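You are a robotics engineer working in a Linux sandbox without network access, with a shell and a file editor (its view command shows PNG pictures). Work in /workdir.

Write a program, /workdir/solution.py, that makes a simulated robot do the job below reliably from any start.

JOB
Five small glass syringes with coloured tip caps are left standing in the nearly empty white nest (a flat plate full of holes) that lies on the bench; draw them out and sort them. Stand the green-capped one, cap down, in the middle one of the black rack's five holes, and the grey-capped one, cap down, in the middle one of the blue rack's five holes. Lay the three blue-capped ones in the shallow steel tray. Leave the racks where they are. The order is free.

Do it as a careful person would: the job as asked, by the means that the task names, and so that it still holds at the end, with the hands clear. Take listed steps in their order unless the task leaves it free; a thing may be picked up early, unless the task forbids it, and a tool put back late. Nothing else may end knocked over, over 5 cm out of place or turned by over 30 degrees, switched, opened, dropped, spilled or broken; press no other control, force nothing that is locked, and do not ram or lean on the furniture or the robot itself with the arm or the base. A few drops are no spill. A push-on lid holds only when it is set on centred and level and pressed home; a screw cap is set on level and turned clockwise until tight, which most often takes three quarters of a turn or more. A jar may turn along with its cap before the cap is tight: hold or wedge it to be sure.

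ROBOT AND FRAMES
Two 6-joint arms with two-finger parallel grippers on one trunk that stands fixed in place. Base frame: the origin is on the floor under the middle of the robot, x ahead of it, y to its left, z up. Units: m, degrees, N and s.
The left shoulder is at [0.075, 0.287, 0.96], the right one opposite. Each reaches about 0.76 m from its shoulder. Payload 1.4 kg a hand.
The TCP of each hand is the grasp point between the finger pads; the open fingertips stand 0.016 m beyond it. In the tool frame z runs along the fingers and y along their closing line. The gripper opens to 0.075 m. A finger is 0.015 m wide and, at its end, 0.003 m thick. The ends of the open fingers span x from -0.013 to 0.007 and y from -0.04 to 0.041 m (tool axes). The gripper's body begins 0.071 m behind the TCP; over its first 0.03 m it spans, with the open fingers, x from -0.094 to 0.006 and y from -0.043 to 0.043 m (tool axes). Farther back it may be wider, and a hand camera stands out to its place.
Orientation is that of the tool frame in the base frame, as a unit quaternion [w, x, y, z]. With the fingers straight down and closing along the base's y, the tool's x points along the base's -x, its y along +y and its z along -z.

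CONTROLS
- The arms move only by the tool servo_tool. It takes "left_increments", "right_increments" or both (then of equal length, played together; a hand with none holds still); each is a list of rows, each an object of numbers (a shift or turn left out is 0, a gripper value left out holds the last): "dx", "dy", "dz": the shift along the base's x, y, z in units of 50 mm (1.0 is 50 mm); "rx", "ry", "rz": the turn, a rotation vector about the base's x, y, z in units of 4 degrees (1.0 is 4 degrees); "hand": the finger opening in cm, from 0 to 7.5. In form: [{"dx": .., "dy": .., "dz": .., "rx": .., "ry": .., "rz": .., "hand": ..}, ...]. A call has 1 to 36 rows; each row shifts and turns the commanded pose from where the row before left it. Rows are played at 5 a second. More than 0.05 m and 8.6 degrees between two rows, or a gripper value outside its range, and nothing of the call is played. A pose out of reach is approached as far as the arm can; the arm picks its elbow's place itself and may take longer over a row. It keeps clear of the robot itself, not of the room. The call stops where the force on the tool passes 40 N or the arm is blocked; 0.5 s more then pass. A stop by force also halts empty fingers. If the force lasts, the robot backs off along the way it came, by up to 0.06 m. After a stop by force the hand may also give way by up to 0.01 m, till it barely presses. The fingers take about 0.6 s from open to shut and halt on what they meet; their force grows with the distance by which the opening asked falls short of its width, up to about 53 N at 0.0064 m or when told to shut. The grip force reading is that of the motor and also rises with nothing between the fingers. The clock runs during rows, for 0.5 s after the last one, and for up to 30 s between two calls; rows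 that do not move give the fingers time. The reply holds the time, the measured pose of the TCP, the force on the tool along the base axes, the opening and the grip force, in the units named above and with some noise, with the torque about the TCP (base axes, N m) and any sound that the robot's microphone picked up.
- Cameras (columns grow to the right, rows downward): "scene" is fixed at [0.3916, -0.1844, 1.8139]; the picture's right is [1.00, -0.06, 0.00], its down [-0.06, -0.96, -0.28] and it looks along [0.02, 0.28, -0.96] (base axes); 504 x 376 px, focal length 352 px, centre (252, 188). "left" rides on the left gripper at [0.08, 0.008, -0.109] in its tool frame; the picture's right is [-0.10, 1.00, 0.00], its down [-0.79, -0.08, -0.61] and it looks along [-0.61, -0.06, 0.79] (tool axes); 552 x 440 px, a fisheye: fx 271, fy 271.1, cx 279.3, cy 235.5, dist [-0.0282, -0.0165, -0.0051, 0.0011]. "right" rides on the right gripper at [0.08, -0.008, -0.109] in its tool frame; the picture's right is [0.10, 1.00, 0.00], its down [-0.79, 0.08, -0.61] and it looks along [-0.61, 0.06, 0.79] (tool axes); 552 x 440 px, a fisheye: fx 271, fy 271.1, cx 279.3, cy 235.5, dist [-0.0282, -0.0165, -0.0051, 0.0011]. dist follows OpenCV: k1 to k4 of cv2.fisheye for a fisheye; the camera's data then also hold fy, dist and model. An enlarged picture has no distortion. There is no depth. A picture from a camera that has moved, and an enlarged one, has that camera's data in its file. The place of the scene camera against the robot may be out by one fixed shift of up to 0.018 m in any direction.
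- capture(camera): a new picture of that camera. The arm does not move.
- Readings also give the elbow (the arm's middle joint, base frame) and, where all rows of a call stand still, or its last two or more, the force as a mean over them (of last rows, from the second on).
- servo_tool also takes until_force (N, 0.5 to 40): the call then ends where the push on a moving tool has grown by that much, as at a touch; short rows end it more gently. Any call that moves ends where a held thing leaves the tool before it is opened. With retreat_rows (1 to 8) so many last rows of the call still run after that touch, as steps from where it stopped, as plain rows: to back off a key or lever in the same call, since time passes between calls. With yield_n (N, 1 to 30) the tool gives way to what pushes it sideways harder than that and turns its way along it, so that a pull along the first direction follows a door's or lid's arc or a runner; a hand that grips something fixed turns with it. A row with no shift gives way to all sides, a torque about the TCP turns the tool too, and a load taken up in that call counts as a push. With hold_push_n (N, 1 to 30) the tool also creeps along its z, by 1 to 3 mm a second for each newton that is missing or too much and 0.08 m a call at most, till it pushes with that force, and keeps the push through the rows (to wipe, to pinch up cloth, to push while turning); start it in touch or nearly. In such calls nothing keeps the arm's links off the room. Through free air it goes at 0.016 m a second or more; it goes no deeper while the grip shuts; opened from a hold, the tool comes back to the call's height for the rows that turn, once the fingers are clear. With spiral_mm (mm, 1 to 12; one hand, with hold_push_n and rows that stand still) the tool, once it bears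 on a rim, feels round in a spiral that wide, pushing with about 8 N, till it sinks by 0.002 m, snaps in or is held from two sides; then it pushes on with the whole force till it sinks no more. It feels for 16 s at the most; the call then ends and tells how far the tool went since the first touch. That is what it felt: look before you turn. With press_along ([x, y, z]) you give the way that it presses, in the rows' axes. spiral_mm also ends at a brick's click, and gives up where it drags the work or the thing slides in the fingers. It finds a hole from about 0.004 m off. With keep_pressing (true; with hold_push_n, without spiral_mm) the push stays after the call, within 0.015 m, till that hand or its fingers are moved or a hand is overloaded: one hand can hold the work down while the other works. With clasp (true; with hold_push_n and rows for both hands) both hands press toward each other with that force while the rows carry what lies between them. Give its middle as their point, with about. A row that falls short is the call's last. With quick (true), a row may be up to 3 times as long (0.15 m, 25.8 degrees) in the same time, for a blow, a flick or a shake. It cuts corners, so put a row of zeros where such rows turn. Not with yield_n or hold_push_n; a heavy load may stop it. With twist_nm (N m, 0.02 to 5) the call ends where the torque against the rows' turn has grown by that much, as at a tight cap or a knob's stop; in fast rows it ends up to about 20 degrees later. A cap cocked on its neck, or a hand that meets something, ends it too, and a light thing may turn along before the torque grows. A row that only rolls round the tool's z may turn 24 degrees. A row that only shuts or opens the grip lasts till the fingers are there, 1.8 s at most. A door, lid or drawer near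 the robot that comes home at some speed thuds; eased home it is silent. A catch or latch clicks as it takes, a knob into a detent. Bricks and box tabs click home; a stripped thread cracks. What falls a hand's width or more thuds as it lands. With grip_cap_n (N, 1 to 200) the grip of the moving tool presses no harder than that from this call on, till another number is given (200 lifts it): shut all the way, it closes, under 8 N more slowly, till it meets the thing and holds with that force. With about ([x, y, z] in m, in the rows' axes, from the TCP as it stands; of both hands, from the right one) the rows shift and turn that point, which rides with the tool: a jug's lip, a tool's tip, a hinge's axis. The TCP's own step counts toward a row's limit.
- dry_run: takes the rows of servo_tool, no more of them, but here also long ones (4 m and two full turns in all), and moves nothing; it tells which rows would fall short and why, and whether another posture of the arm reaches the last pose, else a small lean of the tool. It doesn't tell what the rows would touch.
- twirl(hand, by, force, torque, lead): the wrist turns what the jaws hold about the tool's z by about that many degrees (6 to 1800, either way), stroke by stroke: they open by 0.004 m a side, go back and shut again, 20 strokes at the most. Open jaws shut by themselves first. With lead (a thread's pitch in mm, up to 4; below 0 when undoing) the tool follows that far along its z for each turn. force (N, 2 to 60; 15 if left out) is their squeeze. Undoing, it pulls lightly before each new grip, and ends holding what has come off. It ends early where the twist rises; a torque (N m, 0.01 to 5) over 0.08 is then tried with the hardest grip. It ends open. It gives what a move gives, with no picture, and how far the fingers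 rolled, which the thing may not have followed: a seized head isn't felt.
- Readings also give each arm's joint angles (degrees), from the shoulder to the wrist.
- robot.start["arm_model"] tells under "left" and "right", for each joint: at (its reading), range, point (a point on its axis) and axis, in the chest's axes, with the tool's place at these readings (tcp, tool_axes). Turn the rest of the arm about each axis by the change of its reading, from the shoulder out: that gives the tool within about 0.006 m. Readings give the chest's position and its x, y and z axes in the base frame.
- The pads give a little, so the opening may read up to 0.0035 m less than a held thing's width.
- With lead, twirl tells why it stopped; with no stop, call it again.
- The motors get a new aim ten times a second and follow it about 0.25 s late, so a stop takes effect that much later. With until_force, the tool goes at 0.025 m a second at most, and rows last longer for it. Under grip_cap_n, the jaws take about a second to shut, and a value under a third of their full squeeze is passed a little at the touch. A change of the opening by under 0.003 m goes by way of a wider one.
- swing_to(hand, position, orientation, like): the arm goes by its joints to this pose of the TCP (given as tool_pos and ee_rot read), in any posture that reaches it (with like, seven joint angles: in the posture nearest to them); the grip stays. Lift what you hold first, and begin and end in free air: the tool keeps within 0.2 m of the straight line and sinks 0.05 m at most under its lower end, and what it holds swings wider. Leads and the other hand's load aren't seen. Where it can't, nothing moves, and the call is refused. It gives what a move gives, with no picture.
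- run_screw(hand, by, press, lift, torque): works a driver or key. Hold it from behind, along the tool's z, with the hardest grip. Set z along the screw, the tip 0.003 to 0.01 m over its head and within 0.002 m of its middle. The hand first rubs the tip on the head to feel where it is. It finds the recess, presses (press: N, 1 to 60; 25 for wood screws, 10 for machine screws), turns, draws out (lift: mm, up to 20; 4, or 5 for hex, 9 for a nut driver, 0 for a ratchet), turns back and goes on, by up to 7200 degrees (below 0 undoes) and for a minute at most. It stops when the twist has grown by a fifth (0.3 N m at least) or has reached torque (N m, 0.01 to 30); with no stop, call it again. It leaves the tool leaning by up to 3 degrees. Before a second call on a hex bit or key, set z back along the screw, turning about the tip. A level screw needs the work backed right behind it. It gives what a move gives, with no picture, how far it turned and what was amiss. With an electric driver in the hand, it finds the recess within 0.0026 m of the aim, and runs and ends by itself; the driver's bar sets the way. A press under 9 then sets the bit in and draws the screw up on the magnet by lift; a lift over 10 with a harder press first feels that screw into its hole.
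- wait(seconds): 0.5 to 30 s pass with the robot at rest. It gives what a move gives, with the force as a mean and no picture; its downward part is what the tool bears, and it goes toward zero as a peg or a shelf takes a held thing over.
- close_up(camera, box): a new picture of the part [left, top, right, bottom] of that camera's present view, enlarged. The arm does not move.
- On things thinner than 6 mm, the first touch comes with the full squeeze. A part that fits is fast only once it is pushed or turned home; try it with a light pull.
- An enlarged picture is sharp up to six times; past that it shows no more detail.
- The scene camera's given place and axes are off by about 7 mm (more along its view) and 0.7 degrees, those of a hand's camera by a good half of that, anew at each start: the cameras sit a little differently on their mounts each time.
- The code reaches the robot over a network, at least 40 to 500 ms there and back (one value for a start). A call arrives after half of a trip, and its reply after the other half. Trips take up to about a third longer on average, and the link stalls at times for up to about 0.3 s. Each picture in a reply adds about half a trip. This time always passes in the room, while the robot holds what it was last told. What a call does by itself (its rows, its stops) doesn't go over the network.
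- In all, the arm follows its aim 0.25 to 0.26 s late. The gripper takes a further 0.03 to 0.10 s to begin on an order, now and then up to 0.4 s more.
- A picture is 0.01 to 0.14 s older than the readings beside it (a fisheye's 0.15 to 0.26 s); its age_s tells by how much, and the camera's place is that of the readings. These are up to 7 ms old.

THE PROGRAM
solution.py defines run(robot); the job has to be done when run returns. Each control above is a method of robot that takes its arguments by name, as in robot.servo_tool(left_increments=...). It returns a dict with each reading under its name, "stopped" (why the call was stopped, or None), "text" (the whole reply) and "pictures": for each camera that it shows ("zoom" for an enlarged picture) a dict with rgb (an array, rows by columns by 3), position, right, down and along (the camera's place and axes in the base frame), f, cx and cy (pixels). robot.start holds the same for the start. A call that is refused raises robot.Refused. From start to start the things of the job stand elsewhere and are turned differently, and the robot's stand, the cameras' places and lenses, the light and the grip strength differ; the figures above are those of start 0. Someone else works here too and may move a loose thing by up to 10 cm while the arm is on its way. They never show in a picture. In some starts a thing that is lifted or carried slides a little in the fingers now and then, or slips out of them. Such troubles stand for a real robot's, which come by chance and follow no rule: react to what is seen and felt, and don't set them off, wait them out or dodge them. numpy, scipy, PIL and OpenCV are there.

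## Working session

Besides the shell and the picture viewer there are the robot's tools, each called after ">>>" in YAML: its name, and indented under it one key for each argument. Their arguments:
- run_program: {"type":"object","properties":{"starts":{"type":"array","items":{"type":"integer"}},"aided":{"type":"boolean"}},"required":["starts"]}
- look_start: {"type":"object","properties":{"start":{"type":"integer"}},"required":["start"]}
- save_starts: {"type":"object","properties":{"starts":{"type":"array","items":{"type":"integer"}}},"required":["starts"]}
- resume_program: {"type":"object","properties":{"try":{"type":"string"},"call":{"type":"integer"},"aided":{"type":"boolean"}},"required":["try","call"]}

Start 0 reads:
clock: 0.0
left_tool_pos: [0.2569, 0.0897, 1.0207]
left_ee_rot: [-0.001, 0.002, 1.0, -0.004]
left_wrist_force: [0.5, -0.6, 0.6]
left_wrist_torque: [0.0, 0.01, 0.02]
left_width: 0.0749
left_finger_force: 0.1
left_joint angles: [40.9, 10.9, 0.0, 83.3, 85.5, 89.6, 40.8]
left_elbow: [0.1134, 0.2574, 1.2195]
right_tool_pos: [0.3022, -0.1397, 1.0206]
right_ee_rot: [0.0, -0.001, 1.0, 0.004]
right_wrist_force: [0.3, -0.4, 0.2]
right_wrist_torque: [0.04, 0.02, 0.01]
right_width: 0.0751
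right_finger_force: 0.1
right_joint angles: [29.1, 12.8, 0.0, 81.0, 85.9, 89.6, 29.0]
right_elbow: [0.1302, -0.2603, 1.2174]
chest position: [0.0001, -0.0001, 0.96]
chest axes: [[1.0, -0.0002, 0.0], [0.0002, 1.0, 0.0], [0.0, 0.0, 1.0]]
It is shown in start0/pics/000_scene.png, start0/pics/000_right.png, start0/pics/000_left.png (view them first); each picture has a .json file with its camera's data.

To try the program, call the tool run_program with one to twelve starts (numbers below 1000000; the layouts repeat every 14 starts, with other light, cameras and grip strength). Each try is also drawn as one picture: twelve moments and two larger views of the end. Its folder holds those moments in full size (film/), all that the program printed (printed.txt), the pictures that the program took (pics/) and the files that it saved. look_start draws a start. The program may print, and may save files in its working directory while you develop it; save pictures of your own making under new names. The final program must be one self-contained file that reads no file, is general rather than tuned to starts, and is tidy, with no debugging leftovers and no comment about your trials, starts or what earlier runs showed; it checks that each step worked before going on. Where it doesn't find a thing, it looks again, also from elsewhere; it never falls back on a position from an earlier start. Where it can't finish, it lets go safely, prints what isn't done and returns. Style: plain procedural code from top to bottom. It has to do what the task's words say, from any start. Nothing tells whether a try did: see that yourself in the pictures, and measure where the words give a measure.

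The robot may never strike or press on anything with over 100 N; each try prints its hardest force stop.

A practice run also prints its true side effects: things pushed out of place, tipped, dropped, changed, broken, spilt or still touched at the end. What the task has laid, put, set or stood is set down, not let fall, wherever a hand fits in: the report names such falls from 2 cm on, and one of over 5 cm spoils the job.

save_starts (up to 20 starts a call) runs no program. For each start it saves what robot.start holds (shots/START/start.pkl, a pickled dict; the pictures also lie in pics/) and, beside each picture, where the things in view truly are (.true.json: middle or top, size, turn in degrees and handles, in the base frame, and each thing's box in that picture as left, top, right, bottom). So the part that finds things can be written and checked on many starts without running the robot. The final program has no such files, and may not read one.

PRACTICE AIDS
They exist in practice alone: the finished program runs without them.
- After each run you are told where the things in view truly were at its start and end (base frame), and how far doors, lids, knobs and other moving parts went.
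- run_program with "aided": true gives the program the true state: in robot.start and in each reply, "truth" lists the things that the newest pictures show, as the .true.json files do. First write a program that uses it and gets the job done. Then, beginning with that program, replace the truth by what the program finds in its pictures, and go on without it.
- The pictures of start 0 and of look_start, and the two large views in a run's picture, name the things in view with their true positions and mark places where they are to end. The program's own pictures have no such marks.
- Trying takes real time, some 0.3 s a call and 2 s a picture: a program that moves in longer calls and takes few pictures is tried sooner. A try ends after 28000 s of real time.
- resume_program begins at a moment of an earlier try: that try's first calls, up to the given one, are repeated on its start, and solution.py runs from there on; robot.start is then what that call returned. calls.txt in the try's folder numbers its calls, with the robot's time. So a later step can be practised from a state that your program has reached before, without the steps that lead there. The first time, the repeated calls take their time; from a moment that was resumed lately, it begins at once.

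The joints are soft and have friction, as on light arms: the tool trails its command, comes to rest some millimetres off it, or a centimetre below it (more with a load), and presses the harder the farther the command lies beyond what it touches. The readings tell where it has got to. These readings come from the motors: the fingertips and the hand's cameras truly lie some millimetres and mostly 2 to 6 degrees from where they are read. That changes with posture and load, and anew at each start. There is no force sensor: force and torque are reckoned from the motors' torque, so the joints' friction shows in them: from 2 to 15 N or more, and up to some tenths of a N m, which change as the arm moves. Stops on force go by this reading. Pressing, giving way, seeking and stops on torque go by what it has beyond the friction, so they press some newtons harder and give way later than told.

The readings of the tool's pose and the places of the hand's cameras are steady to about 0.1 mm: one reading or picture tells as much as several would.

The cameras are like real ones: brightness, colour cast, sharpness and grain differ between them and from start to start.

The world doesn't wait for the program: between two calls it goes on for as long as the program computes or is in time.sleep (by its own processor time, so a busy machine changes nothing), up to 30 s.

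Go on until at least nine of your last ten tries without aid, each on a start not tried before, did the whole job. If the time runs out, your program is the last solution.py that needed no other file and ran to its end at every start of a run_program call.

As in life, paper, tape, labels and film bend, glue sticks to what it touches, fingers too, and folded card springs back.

```bash
cd /workdir; ls -laR . | head -50; cat start0/pics/*.json; nproc; python3 -c "import numpy, scipy, cv2; print(numpy.__version__, scipy.__version__, cv2.__version__)"
```

```text
.:
total 16
drwxr-xr-x  4 agent agent 4096 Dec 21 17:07 .
drwxr-xr-x 22 root  root  4096 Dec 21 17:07 ..
drwxr-xr-x  2 agent agent 4096 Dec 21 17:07 pics
drwxr-xr-x  3 agent agent 4096 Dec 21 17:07 start0

./pics:
total 8
drwxr-xr-x 2 agent agent 4096 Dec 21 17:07 .
drwxr-xr-x 4 agent agent 4096 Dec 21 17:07 ..

./start0:
total 12
drwxr-xr-x 3 agent agent 4096 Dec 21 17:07 .
drwxr-xr-x 4 agent agent 4096 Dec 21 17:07 ..
drwxr-xr-x 2 agent agent 4096 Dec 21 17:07 pics

./start0/pics:
total 936
drwxr-xr-x 2 agent agent   4096 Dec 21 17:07 .
drwxr-xr-x 3 agent agent   4096 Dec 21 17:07 ..
-rw-r--r-- 1 agent agent    276 Jan  1  1970 000_left.json
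-rw-r--r-- 1 agent agent 315118 Jan  1  1970 000_left.png
-rw-r--r-- 1 agent agent    275 Jan  1  1970 000_right.json
-rw-r--r-- 1 agent agent 309244 Jan  1  1970 000_right.png
-rw-r--r-- 1 agent agent    197 Jan  1  1970 000_scene.json
-rw-r--r-- 1 agent agent 307714 Jan  1  1970 000_scene.png
{"position": [0.1766, 0.0984, 1.1294], "right": [0.101, 0.9948, -0.0082], "down": [0.787, -0.0748, 0.6125], "along": [0.6087, -0.0684, -0.7905], "f": 271.0, "cx": 279.3, "cy": 235.5, "fy": 271.1, "dist": [-0.0282, -0.0165, -0.0051, 0.0011], "model": "fisheye", "age_s": 0.188}{"position": [0.222, -0.1487, 1.1301], "right": [-0.0988, 0.9951, 0.0088], "down": [0.7859, 0.0727, 0.614], "along": [0.6103, 0.0676, -0.7892], "f": 271.0, "cx": 279.3, "cy": 235.5, "fy": 271.1, "dist": [-0.0282, -0.0165, -0.0051, 0.0011], "model": "fisheye", "age_s": 0.192}{"position": [0.3916, -0.1844, 1.8139], "right": [0.9979, -0.0645, 0.0], "down": [-0.0619, -0.9582, -0.2792], "along": [0.018, 0.2786, -0.9602], "f": 352.3, "cx": 252.0, "cy": 188.0, "age_s": 0.06}2
2.3.5 1.16.1 4.12.0
```

View /workdir/start0/pics/000_scene.png

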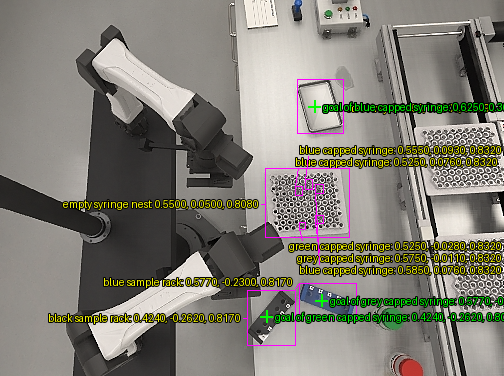

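View /workdir/start0/pics/000_right.png

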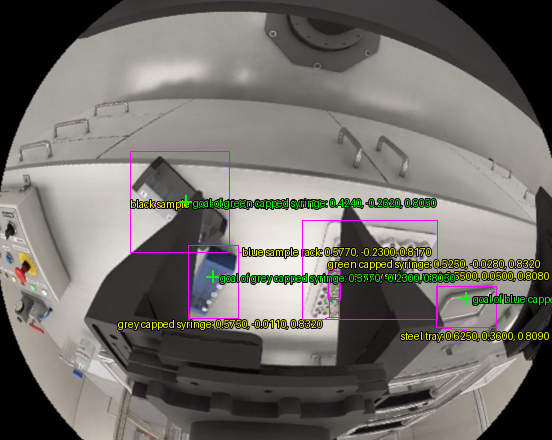

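View /workdir/start0/pics/000_left.png

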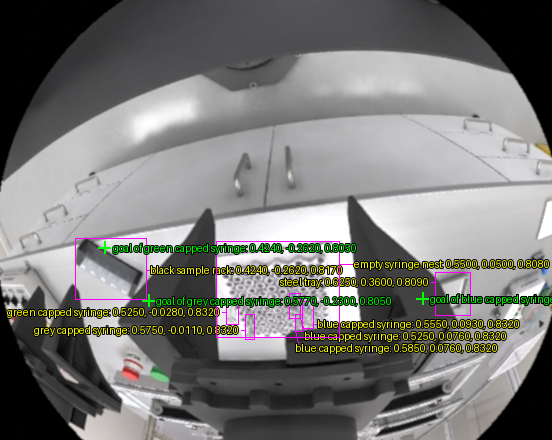

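>>> save_starts:
  starts: [0,1,2,3,4,5,6,7,8,9,10,11,12,13]

```text
shots/0: start.pkl, pics/000_scene.true.json, pics/000_right.true.json, pics/000_left.true.json
shots/1: start.pkl, pics/000_scene.true.json, pics/000_right.true.json, pics/000_left.true.json
shots/2: start.pkl, pics/000_scene.true.json, pics/000_right.true.json, pics/000_left.true.json
shots/3: start.pkl, pics/000_scene.true.json, pics/000_right.true.json, pics/000_left.true.json
shots/4: start.pkl, pics/000_scene.true.json, pics/000_right.true.json, pics/000_left.true.json
shots/5: start.pkl, pics/000_scene.true.json, pics/000_right.true.json, pics/000_left.true.json
shots/6: start.pkl, pics/000_scene.true.json, pics/000_right.true.json, pics/000_left.true.json
shots/7: start.pkl, pics/000_scene.true.json, pics/000_right.true.json, pics/000_left.true.json
shots/8: start.pkl, pics/000_scene.true.json, pics/000_right.true.json, pics/000_left.true.json
shots/9: start.pkl, pics/000_scene.true.json, pics/000_right.true.json, pics/000_left.true.json
shots/10: start.pkl, pics/000_scene.true.json, pics/000_right.true.json, pics/000_left.true.json
shots/11: start.pkl, pics/000_scene.true.json, pics/000_right.true.json, pics/000_left.true.json
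shots/12: start.pkl, pics/000_scene.true.json, pics/000_right.true.json, pics/000_left.true.json
shots/13: start.pkl, pics/000_scene.true.json, pics/000_right.true.json, pics/000_left.true.json
```

```bash
cd /workdir; ls shots/0 shots/0/pics; cat shots/0/pics/000_scene.true.json; echo; python3 -c "
import pickle
s=pickle.load(open('shots/0/start.pkl','rb'))
for k,v in s.items():
    if k=='pictures':
        for c,p in v.items():
            print(c,{a:(b.shape if hasattr(b,'shape') and a=='rgb' else b) for a,b in p.items()})
    else: print(k,repr(v))
"
```

```text
shots/0:
pics
start.pkl

shots/0/pics:
000_left.json
000_left.png
000_left.true.json
000_right.json
000_right.png
000_right.true.json
000_scene.json
000_scene.png
000_scene.true.json
{"time_s": 0.0, "things": [{"name": "green capped syringe", "centre": [0.525, -0.028, 0.832], "size": [0.017, 0.017, 0.064], "yaw": -90.0, "tilt": 0, "foot_top_z": [0.8, 0.864], "box": [299, 222, 305, 229]}, {"name": "black sample rack hole 3", "top": [0.424, -0.262, 0.805], "size": [0.013, 0.013], "yaw": 46.0}, {"name": "grey capped syringe", "centre": [0.575, -0.011, 0.832], "size": [0.017, 0.017, 0.064], "yaw": -90.0, "tilt": 0, "foot_top_z": [0.8, 0.864], "box": [315, 215, 323, 223]}, {"name": "blue sample rack hole 3", "top": [0.577, -0.23, 0.805], "size": [0.013, 0.013], "yaw": 156.0}, {"name": "blue capped syringe", "centre": [0.525, 0.076, 0.832], "size": [0.017, 0.017, 0.064], "yaw": -90.0, "tilt": 0, "foot_top_z": [0.8, 0.864], "box": [295, 186, 302, 195]}, {"name": "steel tray", "centre": [0.625, 0.36, 0.809], "size": [0.17, 0.11, 0.018], "yaw": -82.0, "tilt": 0, "foot_top_z": [0.8, 0.818], "box": [297, 79, 343, 133]}, {"name": "blue capped syringe", "centre": [0.555, 0.093, 0.832], "size": [0.017, 0.017, 0.064], "yaw":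 -90.0, "tilt": 0, "foot_top_z": [0.8, 0.864], "box": [305, 179, 312, 189]}, {"name": "blue capped syringe", "centre": [0.585, 0.076, 0.832], "size": [0.017, 0.017, 0.064], "yaw": -90.0, "tilt": 0, "foot_top_z": [0.8, 0.864], "box": [315, 184, 323, 193]}, {"name": "black sample rack", "centre": [0.424, -0.262, 0.817], "size": [0.14, 0.048, 0.035], "yaw": 46.0, "tilt": 0, "foot_top_z": [0.8, 0.835], "box": [247, 290, 295, 345]}, {"name": "blue sample rack", "centre": [0.577, -0.23, 0.817], "size": [0.14, 0.048, 0.035], "yaw": 156.0, "tilt": 0, "foot_top_z": [0.8, 0.835], "box": [299, 283, 356, 319]}, {"name": "empty syringe nest", "centre": [0.55, 0.05, 0.808], "size": [0.2, 0.23, 0.017], "yaw": -90.0, "tilt": 0, "foot_top_z": [0.8, 0.817], "box": [265, 168, 349, 237]}]}
stopped None
text 'clock: 0.0\nleft_tool_pos: [0.2569, 0.0897, 1.0207]\nleft_ee_rot: [-0.001, 0.002, 1.0, -0.004]\nleft_wrist_force: [0.5, -0.6, 0.6]\nleft_wrist_torque: [0.0, 0.01, 0.02]\nleft_width: 0.0749\nleft_finger_force: 0.1\nleft_joint angles: [40.9, 10.9, 0.0, 83.3, 85.5, 89.6, 40.8]\nleft_elbow: [0.1134, 0.2574, 1.2195]\nright_tool_pos: [0.3022, -0.1397, 1.0206]\nright_ee_rot: [0.0, -0.001, 1.0, 0.004]\nright_wrist_force: [0.3, -0.4, 0.2]\nright_wrist_torque: [0.04, 0.02, 0.01]\nright_width: 0.0751\nright_finger_force: 0.1\nright_joint angles: [29.1, 12.8, 0.0, 81.0, 85.9, 89.6, 29.0]\nright_elbow: [0.1302, -0.2603, 1.2174]\nchest position: [0.0001, -0.0001, 0.96]\nchest axes: [[1.0, -0.0002, 0.0], [0.0002, 1.0, 0.0], [0.0, 0.0, 1.0]]'
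clock 0.0
left_tool_pos [0.2569, 0.0897, 1.0207]
left_ee_rot [-0.001, 0.002, 1.0, -0.004]
left_wrist_force [0.5, -0.6, 0.6]
left_wrist_torque [0.0, 0.01, 0.02]
left_width 0.0749
left_finger_force 0.1
left_joint angles [40.9, 10.9, 0.0, 83.3, 85.5, 89.6, 40.8]
left_elbow [0.1134, 0.2574, 1.2195]
right_tool_pos [0.3022, -0.1397, 1.0206]
right_ee_rot [0.0, -0.001, 1.0, 0.004]
right_wrist_force [0.3, -0.4, 0.2]
right_wrist_torque [0.04, 0.02, 0.01]
right_width 0.0751
right_finger_force 0.1
right_joint angles [29.1, 12.8, 0.0, 81.0, 85.9, 89.6, 29.0]
right_elbow [0.1302, -0.2603, 1.2174]
chest position [0.0001, -0.0001, 0.96]
chest axes [[1.0, -0.0002, 0.0], [0.0002, 1.0, 0.0], [0.0, 0.0, 1.0]]
scene {'position': array([ 0.3916, -0.1844,  1.8139]), 'right': array([ 0.9979, -0.0645,  0.    ]), 'down': array([-0.0619, -0.9582, -0.2792]), 'along': array([ 0.018 ,  0.2786, -0.9602]), 'f': 352.3, 'cx': 252.0, 'cy': 188.0, 'age_s': 0.06, 'rgb': (376, 504, 3)}
right {'position': array([ 0.222 , -0.1487,  1.1301]), 'right': array([-0.0988,  0.9951,  0.0088]), 'down': array([0.7859, 0.0727, 0.614 ]), 'along': array([ 0.6103,  0.0676, -0.7892]), 'f': 271.0, 'cx': 279.3, 'cy': 235.5, 'fy': 271.1, 'dist': array([-0.0282, -0.0165, -0.0051,  0.0011]), 'model': 'fisheye', 'age_s': 0.192, 'rgb': (440, 552, 3)}
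left {'position': array([0.1766, 0.0984, 1.1294]), 'right': array([ 0.101 ,  0.9948, -0.0082]), 'down': array([ 0.787 , -0.0748,  0.6125]), 'along': array([ 0.6087, -0.0684, -0.7905]), 'f': 271.0, 'cx': 279.3, 'cy': 235.5, 'fy': 271.1, 'dist': array([-0.0282, -0.0165, -0.0051,  0.0011]), 'model': 'fisheye', 'age_s': 0.188, 'rgb': (440, 552, 3)}
arm_model {'left': {'at': [40.91, 10.9, 0.0, 83.28, 85.51, 89.57, 40.77], 'range': [[-148.0, 173.0], [-88.0, 118.0], [0.0, 0.0], [2.0, 175.0], [-88.0, 88.0], [2.0, 178.0], [-118.0, 118.0]], 'point': [[0.06, 0.3, -0.0409], [0.0751, 0.2869, 0.0], [0.0751, 0.2869, 0.0], [0.1128, 0.2542, 0.2592], [0.3008, 0.0913, 0.3012], [0.331, 0.0652, 0.2274], [0.3011, 0.0908, 0.1919]], 'axis': [[0.0, 0.0, -1.0], [0.6548, 0.7558, 0.0], [0.0, 0.0, 0.0], [0.6548, 0.7558, 0.0], [0.6548, 0.7558, 0.0], [0.7558, -0.6548, 0.0052], [0.0009, 0.0091, 1.0]], 'slides': [False, False, False, False, False, False, False], 'tcp': [0.257, 0.0897, 0.0609], 'tool_axes': [[-1.0, 0.0025, 0.0009], [0.0025, 1.0, -0.0091], [-0.0009, -0.0091, -1.0]]}, 'right': {'at': [29.09, 12.85, 0.0, 80.97, 85.92, 89.62, 28.96], 'range': [[-148.0, 173.0], [-88.0, 118.0], [0.0, 0.0], [2.0, 175.0], [-88.0, 88.0], [2.0, 178.0], [-118.0, 118.0]], 'point': [[0.06, -0.3, -0.0409], [0.0775, -0.2903, 0.0], [0.0775, -0.2903, 0.0], [0.1288, -0.2617, 0.2574], [0.3459, -0.1409, 0.301], [0.3807, -0.1216, 0.2271], [0.3462, -0.1405, 0.1917]], 'axis': [[0.0, 0.0, 1.0], [-0.4862, 0.8738, 0.0], [0.0, 0.0, 0.0], [-0.4862, 0.8738, 0.0], [-0.4862, 0.8738, 0.0], [-0.8738, -0.4862, -0.0046], [0.0007, 0.0081, -1.0]], 'slides': [False, False, False, False, False, False, False], 'tcp': [0.3023, -0.1395, 0.0606], 'tool_axes': [[-1.0, -0.0024, -0.0007], [-0.0024, 1.0, 0.0081], [0.0007, 0.0081, -1.0]]}}
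```

```bash
cd /workdir; python3 -c "
import cv2, numpy as np, pickle
ims=[]
for i in range(14):
    s=pickle.load(open(f'shots/{i}/start.pkl','rb'))
    im=s['pictures']['scene']['rgb'][:,:,::-1].copy()
    cv2.putText(im,str(i),(5,25),0,0.8,(0,255,255),2)
    ims.append(im)
ims+= [ims[0]*0]*2
cv2.imwrite('pics/m0.png',np.vstack([np.hstack(ims[r*3:r*3+3]) for r in range(3)]))
cv2.imwrite('pics/m1.png',np.vstack([np.hstack(ims[9+r*3:9+r*3+3]) for r in range(2)]))
"
```

```text
(no output)
```

View /workdir/pics/m0.png

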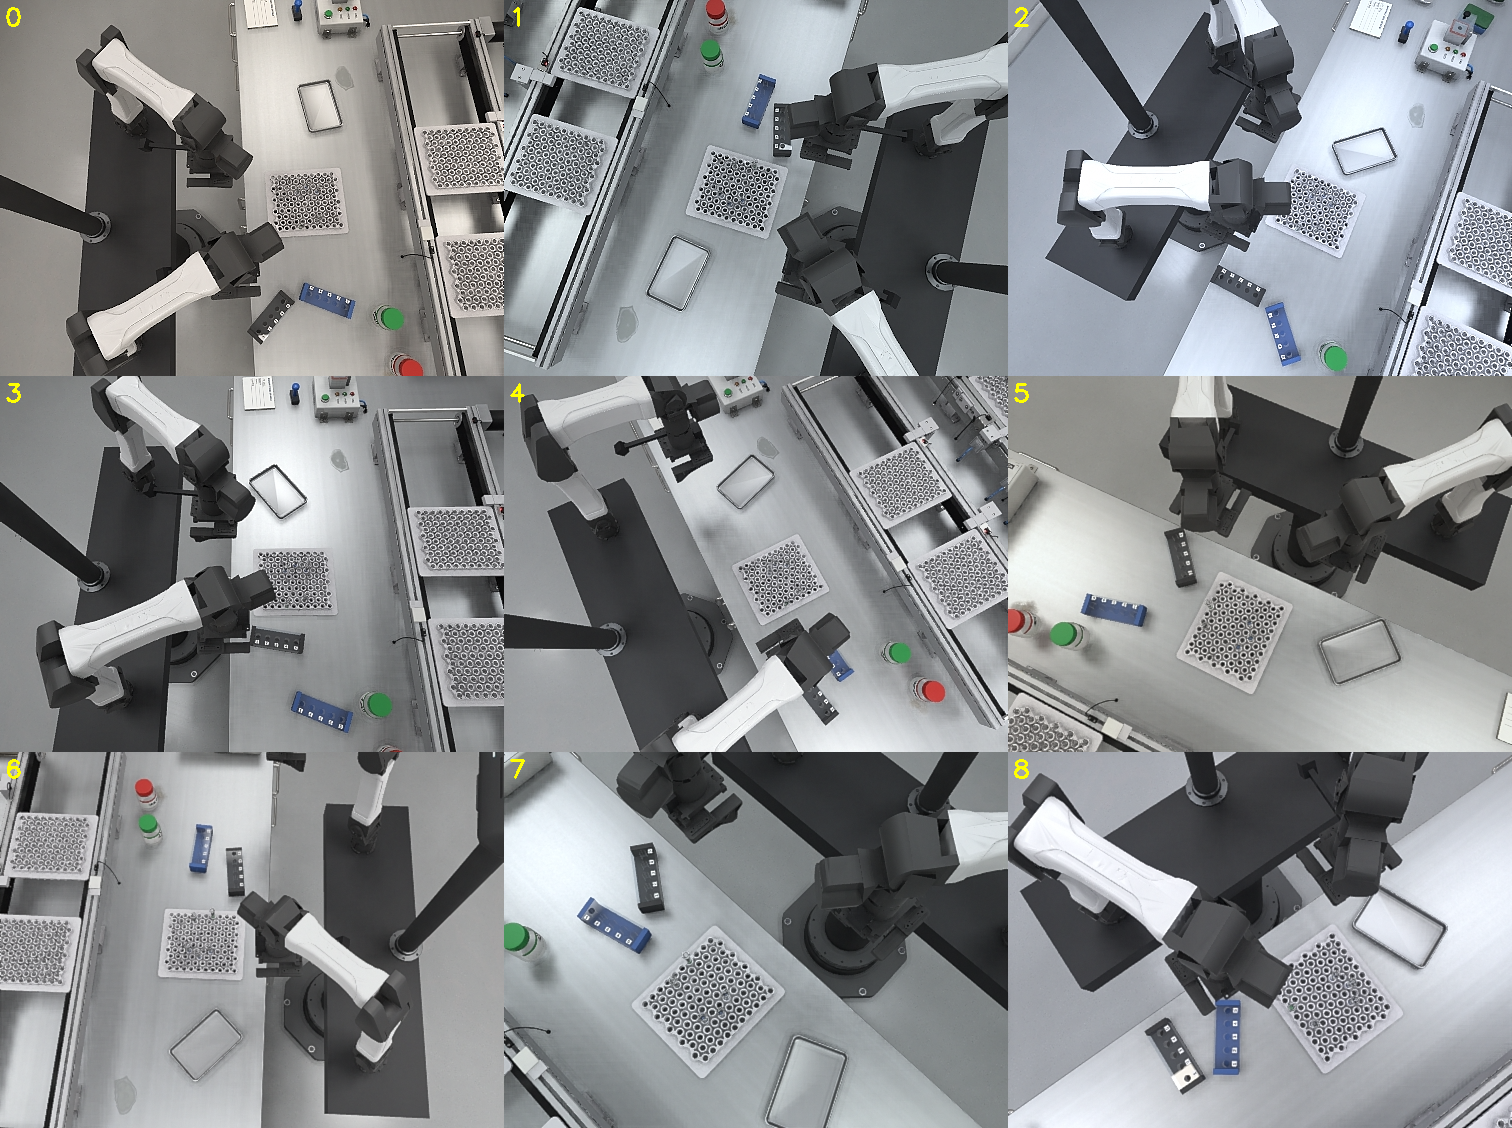

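View /workdir/pics/m1.png

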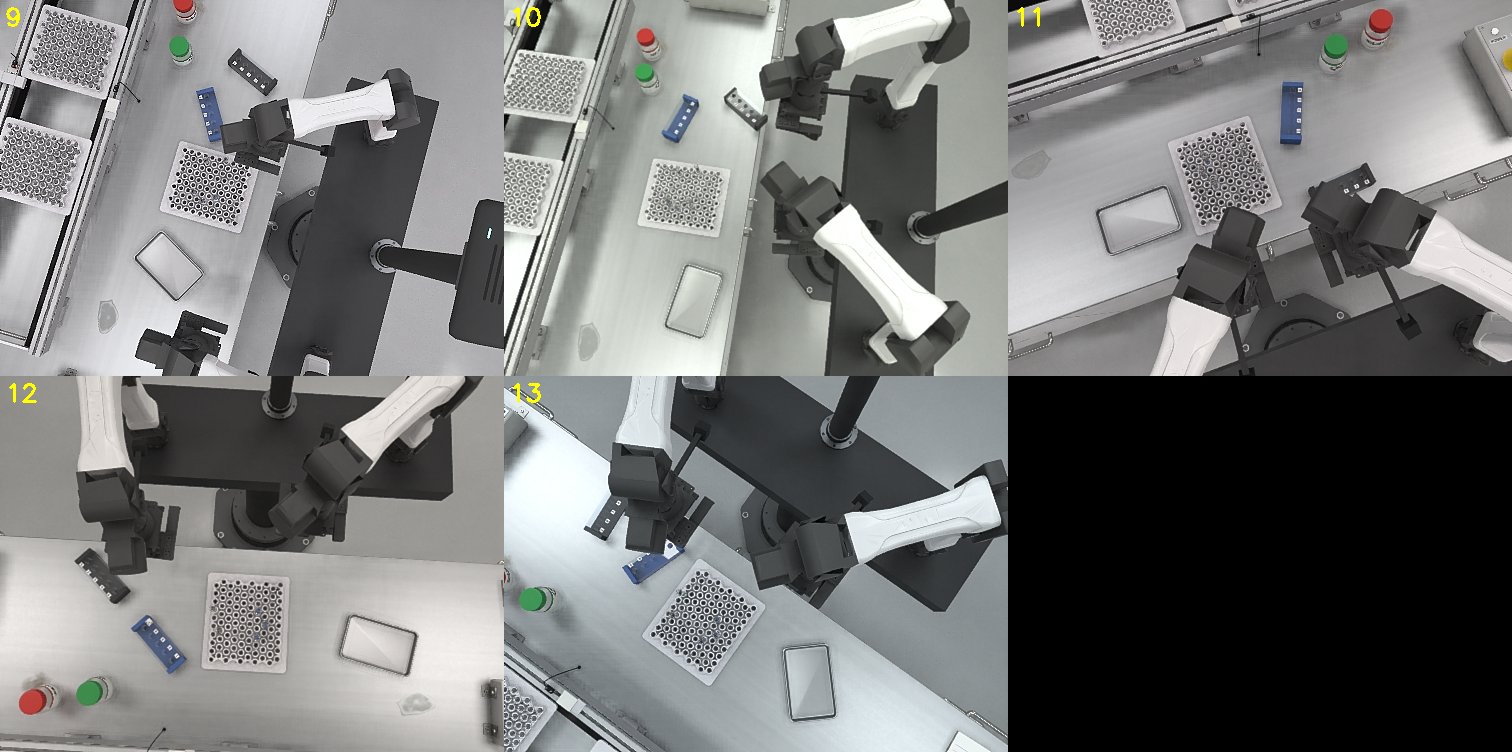

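```bash
cd /workdir; python3 -c "
import json,pickle
for i in range(14):
    t=json.load(open(f'shots/{i}/pics/000_scene.true.json'))['things']
    s=pickle.load(open(f'shots/{i}/start.pkl','rb'))
    print(i, s['left_tool_pos'], s['right_tool_pos'], s['chest position'], s['scene']['position'], s['scene']['f'])
    for o in t:
        if 'hole' in o['name']: continue
        print('   ',o['name'][:12], o.get('centre',o.get('top')), o['size'] if 'syringe'!=o['name'][-7:] else '', o['yaw'],end='\n' if 'syringe'!=o['name'][-7:] else ';')
" | head -60
```

```text
Traceback (most recent call last):
  File "<string>", line 6, in <module>
    print(i, s['left_tool_pos'], s['right_tool_pos'], s['chest position'], s['scene']['position'], s['scene']['f'])
                                                                           ~^^^^^^^^^
KeyError: 'scene'
```

```bash
cd /workdir; python3 -c "
import json,pickle
s=pickle.load(open(f'shots/0/start.pkl','rb'))
print(s.keys())
for i in range(14):
    t=json.load(open(f'shots/{i}/pics/000_scene.true.json'))['things']
    s=pickle.load(open(f'shots/{i}/start.pkl','rb'))
    print(i, s['left_tool_pos'], s['right_tool_pos'], s['chest position'], s['pictures']['scene']['position'], s['pictures']['scene']['f'], s['pictures']['right']['f'])
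    print('   ',end='')
    for o in t:
        if 'hole' in o['name'] or 'capped' not in o['name']: continue
        print(o['name'][:4], o['centre'], end=';')
    print('\n   ',end='')
    for o in t:
        if 'hole' in o['name'] or 'capped'  in o['name']: continue
        print(o['name'][:5], o['centre'], o['yaw'], end=';')
    print()
" 
```

```text
dict_keys(['stopped', 'text', 'clock', 'left_tool_pos', 'left_ee_rot', 'left_wrist_force', 'left_wrist_torque', 'left_width', 'left_finger_force', 'left_joint angles', 'left_elbow', 'right_tool_pos', 'right_ee_rot', 'right_wrist_force', 'right_wrist_torque', 'right_width', 'right_finger_force', 'right_joint angles', 'right_elbow', 'chest position', 'chest axes', 'pictures', 'arm_model'])
0 [0.2569, 0.0897, 1.0207] [0.3022, -0.1397, 1.0206] [0.0001, -0.0001, 0.96] [ 0.3916 -0.1844  1.8139] 352.3 271.0
   gree [0.525, -0.028, 0.832];grey [0.575, -0.011, 0.832];blue [0.525, 0.076, 0.832];blue [0.555, 0.093, 0.832];blue [0.585, 0.076, 0.832];
   steel [0.625, 0.36, 0.809] -82.0;black [0.424, -0.262, 0.817] 46.0;blue  [0.577, -0.23, 0.817] 156.0;empty [0.55, 0.05, 0.808] -90.0;
1 [0.2596, 0.0877, 1.0202] [0.2815, -0.1782, 1.0202] [0.0, 0.0001, 0.9599] [0.4055 0.0746 1.7674] 359.7 271.0
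   gree [0.475, -0.128, 0.832];grey [0.525, -0.111, 0.832];blue [0.475, -0.024, 0.832];blue [0.505, -0.007, 0.832];blue [0.535, -0.024, 0.832];
   steel [0.58, 0.199, 0.809] -97.0;black [0.432, -0.244, 0.817] 106.0;empty [0.5, -0.05, 0.808] -90.0;blue  [0.517, -0.304, 0.817] 86.0;
2 [0.261, 0.0841, 1.0207] [0.3003, -0.1534, 1.0235] [0.0001, 0.0, 0.9601] [ 0.4621 -0.2808  1.7675] 348.9 271.0
   gree [0.475, -0.078, 0.832];grey [0.525, -0.061, 0.832];blue [0.475, 0.026, 0.832];blue [0.505, 0.043, 0.832];blue [0.535, 0.026, 0.832];
   steel [0.561, 0.223, 0.809] -137.0;black [0.396, -0.282, 0.817] 178.0;empty [0.5, 0.0, 0.808] -90.0;blue  [0.547, -0.337, 0.817] -47.0;green [0.675, -0.33, 0.879] -90.0;
3 [0.2625, 0.0709, 1.021] [0.2838, -0.1742, 1.0201] [0.0003, 0.0001, 0.9599] [ 0.401  -0.325   1.7858] 366.4 271.0
   gree [0.475, -0.078, 0.832];grey [0.525, -0.061, 0.832];blue [0.475, 0.026, 0.832];blue [0.505, 0.043, 0.832];blue [0.535, 0.026, 0.832];
   steel [0.464, 0.293, 0.809] 125.0;black [0.446, -0.168, 0.817] -10.0;empty [0.5, 0.0, 0.808] -90.0;blue  [0.549, -0.344, 0.817] -21.0;green [0.675, -0.33, 0.879] -90.0;
4 [0.3061, 0.2977, 1.0203] [0.305, -0.2504, 1.0201] [0.0, -0.0, 0.96] [ 0.2819 -0.2015  1.7963] 340.7 271.0
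   gree [0.425, -0.128, 0.832];grey [0.475, -0.111, 0.832];blue [0.425, -0.024, 0.832];blue [0.455, -0.007, 0.832];blue [0.485, -0.024, 0.832];
   steel [0.5, 0.278, 0.809] 20.0;black [0.377, -0.383, 0.817] 101.0;blue  [0.472, -0.308, 0.817] -84.0;empty [0.45, -0.05, 0.808] -90.0;green [0.625, -0.38, 0.879] -90.0;quali [0.625, -0.38, 0.841] -90.0;batch [0.36, 0.65, 0.804] -87.0;Traceback (most recent call last):
  File "<string>", line 16, in <module>
    print(o['name'][:5], o['centre'], o['yaw'], end=';')
                                      ~^^^^^^^
KeyError: 'yaw'
```

```bash
cd /workdir; python3 -c "
import json,pickle
for i in range(14):
    t=json.load(open(f'shots/{i}/pics/000_scene.true.json'))['things']
    s=pickle.load(open(f'shots/{i}/start.pkl','rb'))
    print(i, s['left_tool_pos'], s['right_tool_pos'], s['pictures']['scene']['position'], s['pictures']['scene']['f'])
    print('   ',end='')
    for o in t:
        if 'capped syr' not in o['name']: continue
        print(o['name'][:4], o['centre'][:2], end=';')
    print('\n   ',end='')
    for o in t:
        if o['name'] not in ('steel tray','black sample rack','blue sample rack','empty syringe nest'): continue
        print(o['name'][:5], o['centre'], o.get('yaw'), end=';')
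    print()
names={}
for i in range(14):
  for c in ('scene','left','right'):
    for o in json.load(open(f'shots/{i}/pics/000_{c}.true.json'))['things']:
        names.setdefault(o['name'],(i,o))
for k,v in names.items(): print(v)
" 
```

```text
0 [0.2569, 0.0897, 1.0207] [0.3022, -0.1397, 1.0206] [ 0.3916 -0.1844  1.8139] 352.3
   gree [0.525, -0.028];grey [0.575, -0.011];blue [0.525, 0.076];blue [0.555, 0.093];blue [0.585, 0.076];
   steel [0.625, 0.36, 0.809] -82.0;black [0.424, -0.262, 0.817] 46.0;blue  [0.577, -0.23, 0.817] 156.0;empty [0.55, 0.05, 0.808] -90.0;
1 [0.2596, 0.0877, 1.0202] [0.2815, -0.1782, 1.0202] [0.4055 0.0746 1.7674] 359.7
   gree [0.475, -0.128];grey [0.525, -0.111];blue [0.475, -0.024];blue [0.505, -0.007];blue [0.535, -0.024];
   steel [0.58, 0.199, 0.809] -97.0;black [0.432, -0.244, 0.817] 106.0;empty [0.5, -0.05, 0.808] -90.0;blue  [0.517, -0.304, 0.817] 86.0;
2 [0.261, 0.0841, 1.0207] [0.3003, -0.1534, 1.0235] [ 0.4621 -0.2808  1.7675] 348.9
   gree [0.475, -0.078];grey [0.525, -0.061];blue [0.475, 0.026];blue [0.505, 0.043];blue [0.535, 0.026];
   steel [0.561, 0.223, 0.809] -137.0;black [0.396, -0.282, 0.817] 178.0;empty [0.5, 0.0, 0.808] -90.0;blue  [0.547, -0.337, 0.817] -47.0;
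3 [0.2625, 0.0709, 1.021] [0.2838, -0.1742, 1.0201] [ 0.401  -0.325   1.7858] 366.4
   gree [0.475, -0.078];grey [0.525, -0.061];blue [0.475, 0.026];blue [0.505, 0.043];blue [0.535, 0.026];
   steel [0.464, 0.293, 0.809] 125.0;black [0.446, -0.168, 0.817] -10.0;empty [0.5, 0.0, 0.808] -90.0;blue  [0.549, -0.344, 0.817] -21.0;
4 [0.3061, 0.2977, 1.0203] [0.305, -0.2504, 1.0201] [ 0.2819 -0.2015  1.7963] 340.7
   gree [0.425, -0.128];grey [0.475, -0.111];blue [0.425, -0.024];blue [0.455, -0.007];blue [0.485, -0.024];
   steel [0.5, 0.278, 0.809] 20.0;black [0.377, -0.383, 0.817] 101.0;blue  [0.472, -0.308, 0.817] -84.0;empty [0.45, -0.05, 0.808] -90.0;
5 [0.2569, 0.09, 1.0206] [0.2859, -0.1697, 1.02] [0.5996 0.0556 1.811 ] 422.8
   gree [0.475, -0.128];grey [0.525, -0.111];blue [0.475, -0.024];blue [0.505, -0.007];blue [0.535, -0.024];
   steel [0.42, 0.234, 0.809] -45.0;black [0.398, -0.25, 0.817] -139.0;empty [0.5, -0.05, 0.808] -90.0;blue  [0.581, -0.329, 0.817] -77.0;
6 [0.2572, 0.0914, 1.0208] [0.249, -0.4739, 1.0169] [0.3401 0.4254 2.1147] 499.7
   gree [0.475, -0.078];grey [0.525, -0.061];blue [0.475, 0.026];blue [0.505, 0.043];blue [0.535, 0.026];
   steel [0.47, 0.276, 0.809] 45.0;empty [0.5, 0.0, 0.808] -90.0;black [0.421, -0.218, 0.817] -84.0;blue  [0.525, -0.29, 0.817] -94.0;
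7 [0.2629, 0.0769, 1.0206] [0.315, -0.2375, 1.0204] [0.6043 0.1338 1.7328] 474.7
   gree [0.525, -0.128];grey [0.575, -0.111];blue [0.525, -0.024];blue [0.555, -0.007];blue [0.585, -0.024];
   steel [0.541, 0.199, 0.809] 23.0;black [0.463, -0.318, 0.817] -125.0;blue  [0.578, -0.288, 0.817] 104.0;empty [0.55, -0.05, 0.808] -90.0;
8 [0.2668, 0.0601, 1.0208] [0.2749, -0.1897, 1.0205] [ 0.454  -0.2195  1.7331] 460.5
   gree [0.425, -0.128];grey [0.475, -0.111];blue [0.425, -0.024];blue [0.455, -0.007];blue [0.485, -0.024];
   steel [0.421, 0.153, 0.809] -159.0;blue  [0.397, -0.26, 0.817] 144.0;black [0.367, -0.361, 0.817] 178.0;empty [0.45, -0.05, 0.808] -90.0;
9 [0.3083, 0.3008, 1.0237] [0.2956, -0.1618, 1.0234] [0.3217 0.0185 2.146 ] 494.4
   gree [0.425, -0.128];grey [0.475, -0.111];blue [0.425, -0.024];blue [0.455, -0.007];blue [0.485, -0.024];
   steel [0.495, 0.185, 0.809] 151.0;empty [0.45, -0.05, 0.808] -90.0;blue  [0.5, -0.24, 0.817] 121.0;black [0.425, -0.385, 0.817] 156.0;
10 [0.2595, 0.0814, 1.0206] [0.2806, -0.1786, 1.0198] [0.3684 0.2171 1.7737] 355.0
   gree [0.575, -0.078];grey [0.625, -0.061];blue [0.575, 0.026];blue [0.605, 0.043];blue [0.635, 0.026];
   steel [0.518, 0.271, 0.809] 82.0;black [0.472, -0.291, 0.817] 144.0;empty [0.6, 0.0, 0.808] -90.0;blue  [0.658, -0.231, 0.817] -106.0;
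11 [0.2542, 0.0989, 1.021] [0.2512, -0.1085, 1.0204] [0.2706 0.065  1.7631] 438.9
   gree [0.525, -0.028];grey [0.575, -0.011];blue [0.525, 0.076];blue [0.555, 0.093];blue [0.585, 0.076];
   steel [0.512, 0.26, 0.809] -89.0;black [0.431, -0.186, 0.817] -86.0;empty [0.55, 0.05, 0.808] -90.0;blue  [0.631, -0.143, 0.817] -22.0;
12 [0.2653, 0.0679, 1.0204] [0.3102, -0.2431, 1.0204] [ 0.5392 -0.0488  1.8204] 418.3
   gree [0.475, -0.128];grey [0.525, -0.111];blue [0.475, -0.024];blue [0.505, -0.007];blue [0.535, -0.024];
   steel [0.536, 0.268, 0.809] -103.0;black [0.411, -0.403, 0.817] 47.0;blue  [0.564, -0.252, 0.817] -135.0;empty [0.5, -0.05, 0.808] -90.0;
13 [0.2499, 0.1123, 1.0203] [0.3011, -0.1425, 1.0206] [0.4124 0.081  1.8109] 418.5
   gree [0.475, -0.078];grey [0.525, -0.061];blue [0.475, 0.026];blue [0.505, 0.043];blue [0.535, 0.026];
   steel [0.471, 0.282, 0.809] 41.0;blue  [0.45, -0.182, 0.817] -19.0;black [0.418, -0.34, 0.817] -174.0;empty [0.5, 0.0, 0.808] -90.0;
(0, {'name': 'green capped syringe', 'centre': [0.525, -0.028, 0.832], 'size': [0.017, 0.017, 0.064], 'yaw': -90.0, 'tilt': 0, 'foot_top_z': [0.8, 0.864], 'box': [299, 222, 305, 229]})
(0, {'name': 'black sample rack hole 3', 'top': [0.424, -0.262, 0.805], 'size': [0.013, 0.013], 'yaw': 46.0})
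(0, {'name': 'grey capped syringe', 'centre': [0.575, -0.011, 0.832], 'size': [0.017, 0.017, 0.064], 'yaw': -90.0, 'tilt': 0, 'foot_top_z': [0.8, 0.864], 'box': [315, 215, 323, 223]})
(0, {'name': 'blue sample rack hole 3', 'top': [0.577, -0.23, 0.805], 'size': [0.013, 0.013], 'yaw': 156.0})
(0, {'name': 'blue capped syringe', 'centre': [0.525, 0.076, 0.832], 'size': [0.017, 0.017, 0.064], 'yaw': -90.0, 'tilt': 0, 'foot_top_z': [0.8, 0.864], 'box': [295, 186, 302, 195]})
(0, {'name': 'steel tray', 'centre': [0.625, 0.36, 0.809], 'size': [0.17, 0.11, 0.018], 'yaw': -82.0, 'tilt': 0, 'foot_top_z': [0.8, 0.818], 'box': [297, 79, 343, 133]})
(0, {'name': 'black sample rack', 'centre': [0.424, -0.262, 0.817], 'size': [0.14, 0.048, 0.035], 'yaw': 46.0, 'tilt': 0, 'foot_top_z': [0.8, 0.835], 'box': [247, 290, 295, 345]})
(0, {'name': 'blue sample rack', 'centre': [0.577, -0.23, 0.817], 'size': [0.14, 0.048, 0.035], 'yaw': 156.0, 'tilt': 0, 'foot_top_z': [0.8, 0.835], 'box': [299, 283, 356, 319]})
(0, {'name': 'empty syringe nest', 'centre': [0.55, 0.05, 0.808], 'size': [0.2, 0.23, 0.017], 'yaw': -90.0, 'tilt': 0, 'foot_top_z': [0.8, 0.817], 'box': [265, 168, 349, 237]})
(2, {'name': 'green pot lid', 'centre': [0.675, -0.33, 0.879], 'size': [0.051, 0.051, 0.015], 'yaw': -90.0, 'tilt': 0, 'foot_top_z': [0.871, 0.886], 'box': [316, 346, 340, 371]})
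(4, {'name': 'quality sample pot', 'centre': [0.625, -0.38, 0.841], 'size': [0.06, 0.06, 0.083], 'yaw': -90.0, 'tilt': 0, 'foot_top_z': [0.8, 0.883], 'box': [375, 265, 397, 288]})
(4, {'name': 'batch record pad', 'centre': [0.36, 0.65, 0.804], 'size': [0.148, 0.105, 0.008], 'yaw': -87.0, 'tilt': 0, 'foot_top_z': [0.8, 0.808], 'box': [144, 41, 160, 55]})
(4, {'name': 'green start button', 'centre': [0.58, 0.568, 0.86], 'handles': [[0.58, 0.568, 0.863]], 'moves': 'slides', 'axis': [0.0, 0.0, -1.0], 'now': -0.0, 'shut_open': [0.0, 0.004], 'box': [220, 12, 227, 19]})
(4, {'name': 'pre-inked stamp', 'centre': [0.485, 0.62, 0.833], 'size': [0.054, 0.028, 0.066], 'yaw': -84.0, 'tilt': 0, 'foot_top_z': [0.8, 0.866]})
(6, {'name': 'row lifter switch', 'centre': [0.412, -0.695, 0.888], 'handles': [[0.412, -0.695, 0.894]], 'moves': 'turns', 'axis': [0.0, 0.0, -1.0], 'pivot': [0.412, -0.695, 0.875], 'now': 45.0, 'shut_open': [-45.0, 45.0]})
(6, {'name': 'red emergency stop button', 'centre': [0.507, -0.695, 0.907], 'handles': [[0.507, -0.695, 0.912]], 'moves': 'slides', 'axis': [0.0, 0.0, -1.0], 'now': 0.0, 'shut_open': [0.0, 0.007]})
(6, {'name': 'nest stops switch', 'centre': [0.412, -0.785, 0.888], 'handles': [[0.412, -0.785, 0.894]], 'moves': 'turns', 'axis': [0.0, 0.0, -1.0], 'pivot': [0.412, -0.785, 0.875], 'now': -45.0, 'shut_open': [-45.0, 45.0]})
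(6, {'name': 'blue reset button', 'centre': [0.505, -0.785, 0.885], 'handles': [[0.505, -0.785, 0.888]], 'moves': 'slides', 'axis': [0.0, 0.0, -1.0], 'now': -0.0, 'shut_open': [0.0, 0.004]})
```

```bash
cd /workdir; cat > solution.py <<'EOF'
import numpy as np, pickle
from scipy.spatial.transform import Rotation as Rot

def run(robot):
    s = robot.start
    t = s['truth']
    print(type(t), t if isinstance(t, list) else t.keys())
    r = robot.close_up(camera='scene', box=[262,165,352,240])
    print({k:v for k,v in r.items() if k not in('pictures',)})
    print({k:(v if k!='rgb' else v.shape) for k,v in r['pictures']['zoom'].items()})
    r = robot.close_up(camera='scene', box=[240,270,360,360])
    r = robot.close_up(camera='scene', box=[285,70,365,140])
    r = robot.swing_to(hand='left', position=[0.3,0.35,1.05], orientation=[0,0,1,0])
    print(r['text'], r.get('pictures',{}).keys())
    r = robot.swing_to(hand='right', position=[0.52,0.03,0.93], orientation=[0,0,1,0])
    print(r['text'], r.get('pictures',{}).keys())
    r = robot.capture(camera='right')
    print(r['text'])
    r = robot.close_up(camera='right', box=[180,100,380,260])
    print({k:(v if k!='rgb' else v.shape) for k,v in r['pictures']['zoom'].items()})
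    r = robot.servo_tool(right_increments=[dict(dx=-0.5,hand=3)]*3)
    print(r['text'], r.get('pictures',{}).keys())
    r = robot.capture(camera='right')
    r = robot.close_up(camera='right', box=[180,150,380,310])
    r = robot.capture(camera='scene')
EOF
```

```text
(no output)
```

>>> run_program:
  starts: [0]
  aided: true

```text
start 0: the program crashed; ended at 1 s after 4 calls; force stops 0; side effects: none; picture: runs/002_start0/film.png
truly, at the start (base frame, m): green capped syringe middle [0.525, -0.028, 0.832], turned -90.0 degrees; black sample rack hole 3 top [0.424, -0.262, 0.805], turned 46.0 degrees; grey capped syringe middle [0.575, -0.011, 0.832], turned -90.0 degrees; blue sample rack hole 3 top [0.577, -0.23, 0.805], turned 156.0 degrees; blue capped syringe middle [0.525, 0.076, 0.832], turned -90.0 degrees; steel tray middle [0.625, 0.36, 0.809], turned -82.0 degrees; blue capped syringe middle [0.555, 0.093, 0.832], turned -90.0 degrees; blue capped syringe middle [0.585, 0.076, 0.832], turned -90.0 degrees; black sample rack middle [0.424, -0.262, 0.817], turned 46.0 degrees; blue sample rack middle [0.577, -0.23, 0.817], turned 156.0 degrees; empty syringe nest middle [0.55, 0.05, 0.808], turned -90.0 degrees
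truly, at the end (base frame, m): green capped syringe middle [0.525, -0.028, 0.832], turned -90.0 degrees; black sample rack hole 3 top [0.424, -0.262, 0.805], turned 46.0 degrees; grey capped syringe middle [0.575, -0.011, 0.832], turned -90.0 degrees; blue sample rack hole 3 top [0.577, -0.23, 0.805], turned 156.0 degrees; blue capped syringe middle [0.525, 0.076, 0.832], turned -90.0 degrees; steel tray middle [0.625, 0.36, 0.809], turned -82.0 degrees; blue capped syringe middle [0.555, 0.093, 0.832], turned -90.0 degrees; blue capped syringe middle [0.585, 0.076, 0.832], turned -90.0 degrees; black sample rack middle [0.424, -0.262, 0.817], turned 46.0 degrees; blue sample rack middle [0.577, -0.23, 0.817], turned 156.0 degrees; empty syringe nest middle [0.55, 0.05, 0.808], turned -90.0 degrees
cx and cy of its own', '5.01 times; it has an f, cx and cy of its own': '', 'truth': [{'name': 'green capped syringe', 'centre': [0.525, -0.028, 0.832], 'size': [0.017, 0.017, 0.064], 'yaw': -90.0, 'tilt': 0, 'foot_top_z': [0.8, 0.864]}, {'name': 'black sample rack hole 3', 'top': [0.424, -0.262, 0.805], 'size': [0.013, 0.013], 'yaw': 46.0}, {'name': 'grey capped syringe', 'centre': [0.575, -0.011, 0.832], 'size': [0.017, 0.017, 0.064], 'yaw': -90.0, 'tilt': 0, 'foot_top_z': [0.8, 0.864]}, {'name': 'blue sample rack hole 3', 'top': [0.577, -0.23, 0.805], 'size': [0.013, 0.013], 'yaw': 156.0}, {'name': 'blue capped syringe', 'centre': [0.525, 0.076, 0.832], 'size': [0.017, 0.017, 0.064], 'yaw': -90.0, 'tilt': 0, 'foot_top_z': [0.8, 0.864]}, {'name': 'steel tray', 'centre': [0.625, 0.36, 0.809], 'size': [0.17, 0.11, 0.018], 'yaw': -82.0, 'tilt': 0, 'foot_top_z': [0.8, 0.818]}, {'name': 'blue capped syringe', 'centre': [0.555, 0.093, 0.832], 'size': [0.017, 0.017, 0.064], 'yaw':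 -90.0, 'tilt': 0, 'foot_top_z': [0.8, 0.864]}, {'name': 'blue capped syringe', 'centre': [0.585, 0.076, 0.832], 'size': [0.017, 0.017, 0.064], 'yaw': -90.0, 'tilt': 0, 'foot_top_z': [0.8, 0.864]}, {'name': 'black sample rack', 'centre': [0.424, -0.262, 0.817], 'size': [0.14, 0.048, 0.035], 'yaw': 46.0, 'tilt': 0, 'foot_top_z': [0.8, 0.835]}, {'name': 'blue sample rack', 'centre': [0.577, -0.23, 0.817], 'size': [0.14, 0.048, 0.035], 'yaw': 156.0, 'tilt': 0, 'foot_top_z': [0.8, 0.835]}, {'name': 'empty syringe nest', 'centre': [0.55, 0.05, 0.808], 'size': [0.2, 0.23, 0.017], 'yaw': -90.0, 'tilt': 0, 'foot_top_z': [0.8, 0.817]}]}
{'position': array([ 0.3916, -0.1844,  1.8139]), 'right': array([ 0.9979, -0.0645,  0.    ]), 'down': array([-0.0619, -0.9582, -0.2792]), 'along': array([ 0.018 ,  0.2786, -0.9602]), 'f': 1766.2, 'cx': -23.7, 'cy': 115.3, 'age_s': 0.088, 'rgb': (376, 504, 3)}
Traceback (most recent call last):
  File "solution.py", line 13, in run
    r = robot.swing_to(hand='left', position=[0.3,0.35,1.05], orientation=[0,0,1,0])
Refused: it found no way there; nothing moved
```

```bash
cd /workdir; ls -R runs/002_start0 | head -40; cat runs/002_start0/calls.txt; head -c 2500 runs/002_start0/printed.txt | tail -c 1200
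```

```text
runs/002_start0:
calls.txt
film
film.png
pics
printed.txt
solution.py

runs/002_start0/film:
00_0s.png
01_0s.png
02_0s.png
03_0s.png
04_0s.png
05_0s.png
06_1s.png
07_1s.png
08_1s.png
09_1s.png
10_1s.png
11_1s.png

runs/002_start0/pics:
000_left.json
000_left.png
000_right.json
000_right.png
000_scene.json
000_scene.png
001_zoom.json
001_zoom.png
002_zoom.json
002_zoom.png
003_zoom.json
003_zoom.png
1 0.2 s close_up
2 0.4 s close_up
3 0.7 s close_up
e': [0.577, -0.23, 0.817], 'size': [0.14, 0.048, 0.035], 'yaw': 156.0, 'tilt': 0, 'foot_top_z': [0.8, 0.835]}, {'name': 'empty syringe nest', 'centre': [0.55, 0.05, 0.808], 'size': [0.2, 0.23, 0.017], 'yaw': -90.0, 'tilt': 0, 'foot_top_z': [0.8, 0.817]}]
{'stopped': None, 'text': '5.01 times; it has an f, cx and cy of its own', '5.01 times; it has an f, cx and cy of its own': '', 'truth': [{'name': 'green capped syringe', 'centre': [0.525, -0.028, 0.832], 'size': [0.017, 0.017, 0.064], 'yaw': -90.0, 'tilt': 0, 'foot_top_z': [0.8, 0.864]}, {'name': 'black sample rack hole 3', 'top': [0.424, -0.262, 0.805], 'size': [0.013, 0.013], 'yaw': 46.0}, {'name': 'grey capped syringe', 'centre': [0.575, -0.011, 0.832], 'size': [0.017, 0.017, 0.064], 'yaw': -90.0, 'tilt': 0, 'foot_top_z': [0.8, 0.864]}, {'name': 'blue sample rack hole 3', 'top': [0.577, -0.23, 0.805], 'size': [0.013, 0.013], 'yaw': 156.0}, {'name': 'blue capped syringe', 'centre': [0.525, 0.076, 0.832], 'size': [0.017, 0.017, 0.064], 'yaw': -90.0, 'tilt': 0, 'foot_top_z': [0.8, 0.864]}, {'name': 'steel tray', 'centre': [0.625, 0.36, 0.809], 'size': [0.17, 0.11, 0.018], 'yaw': -82.0, 'tilt': 0, 'foot_top_z': [0.8, 0.818]}, {'nam
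```

```bash
cd /workdir; python3 -c "
import cv2, numpy as np
ims=[cv2.resize(cv2.imread(f'runs/002_start0/pics/00{i}_zoom.png'),None,fx=1.5,fy=1.5,interpolation=cv2.INTER_CUBIC) for i in (1,2,3)]
cv2.imwrite('pics/a.png',np.vstack([np.hstack(ims[:2]),np.hstack([ims[2],ims[2]*0])]))"
```

```text
(no output)
```

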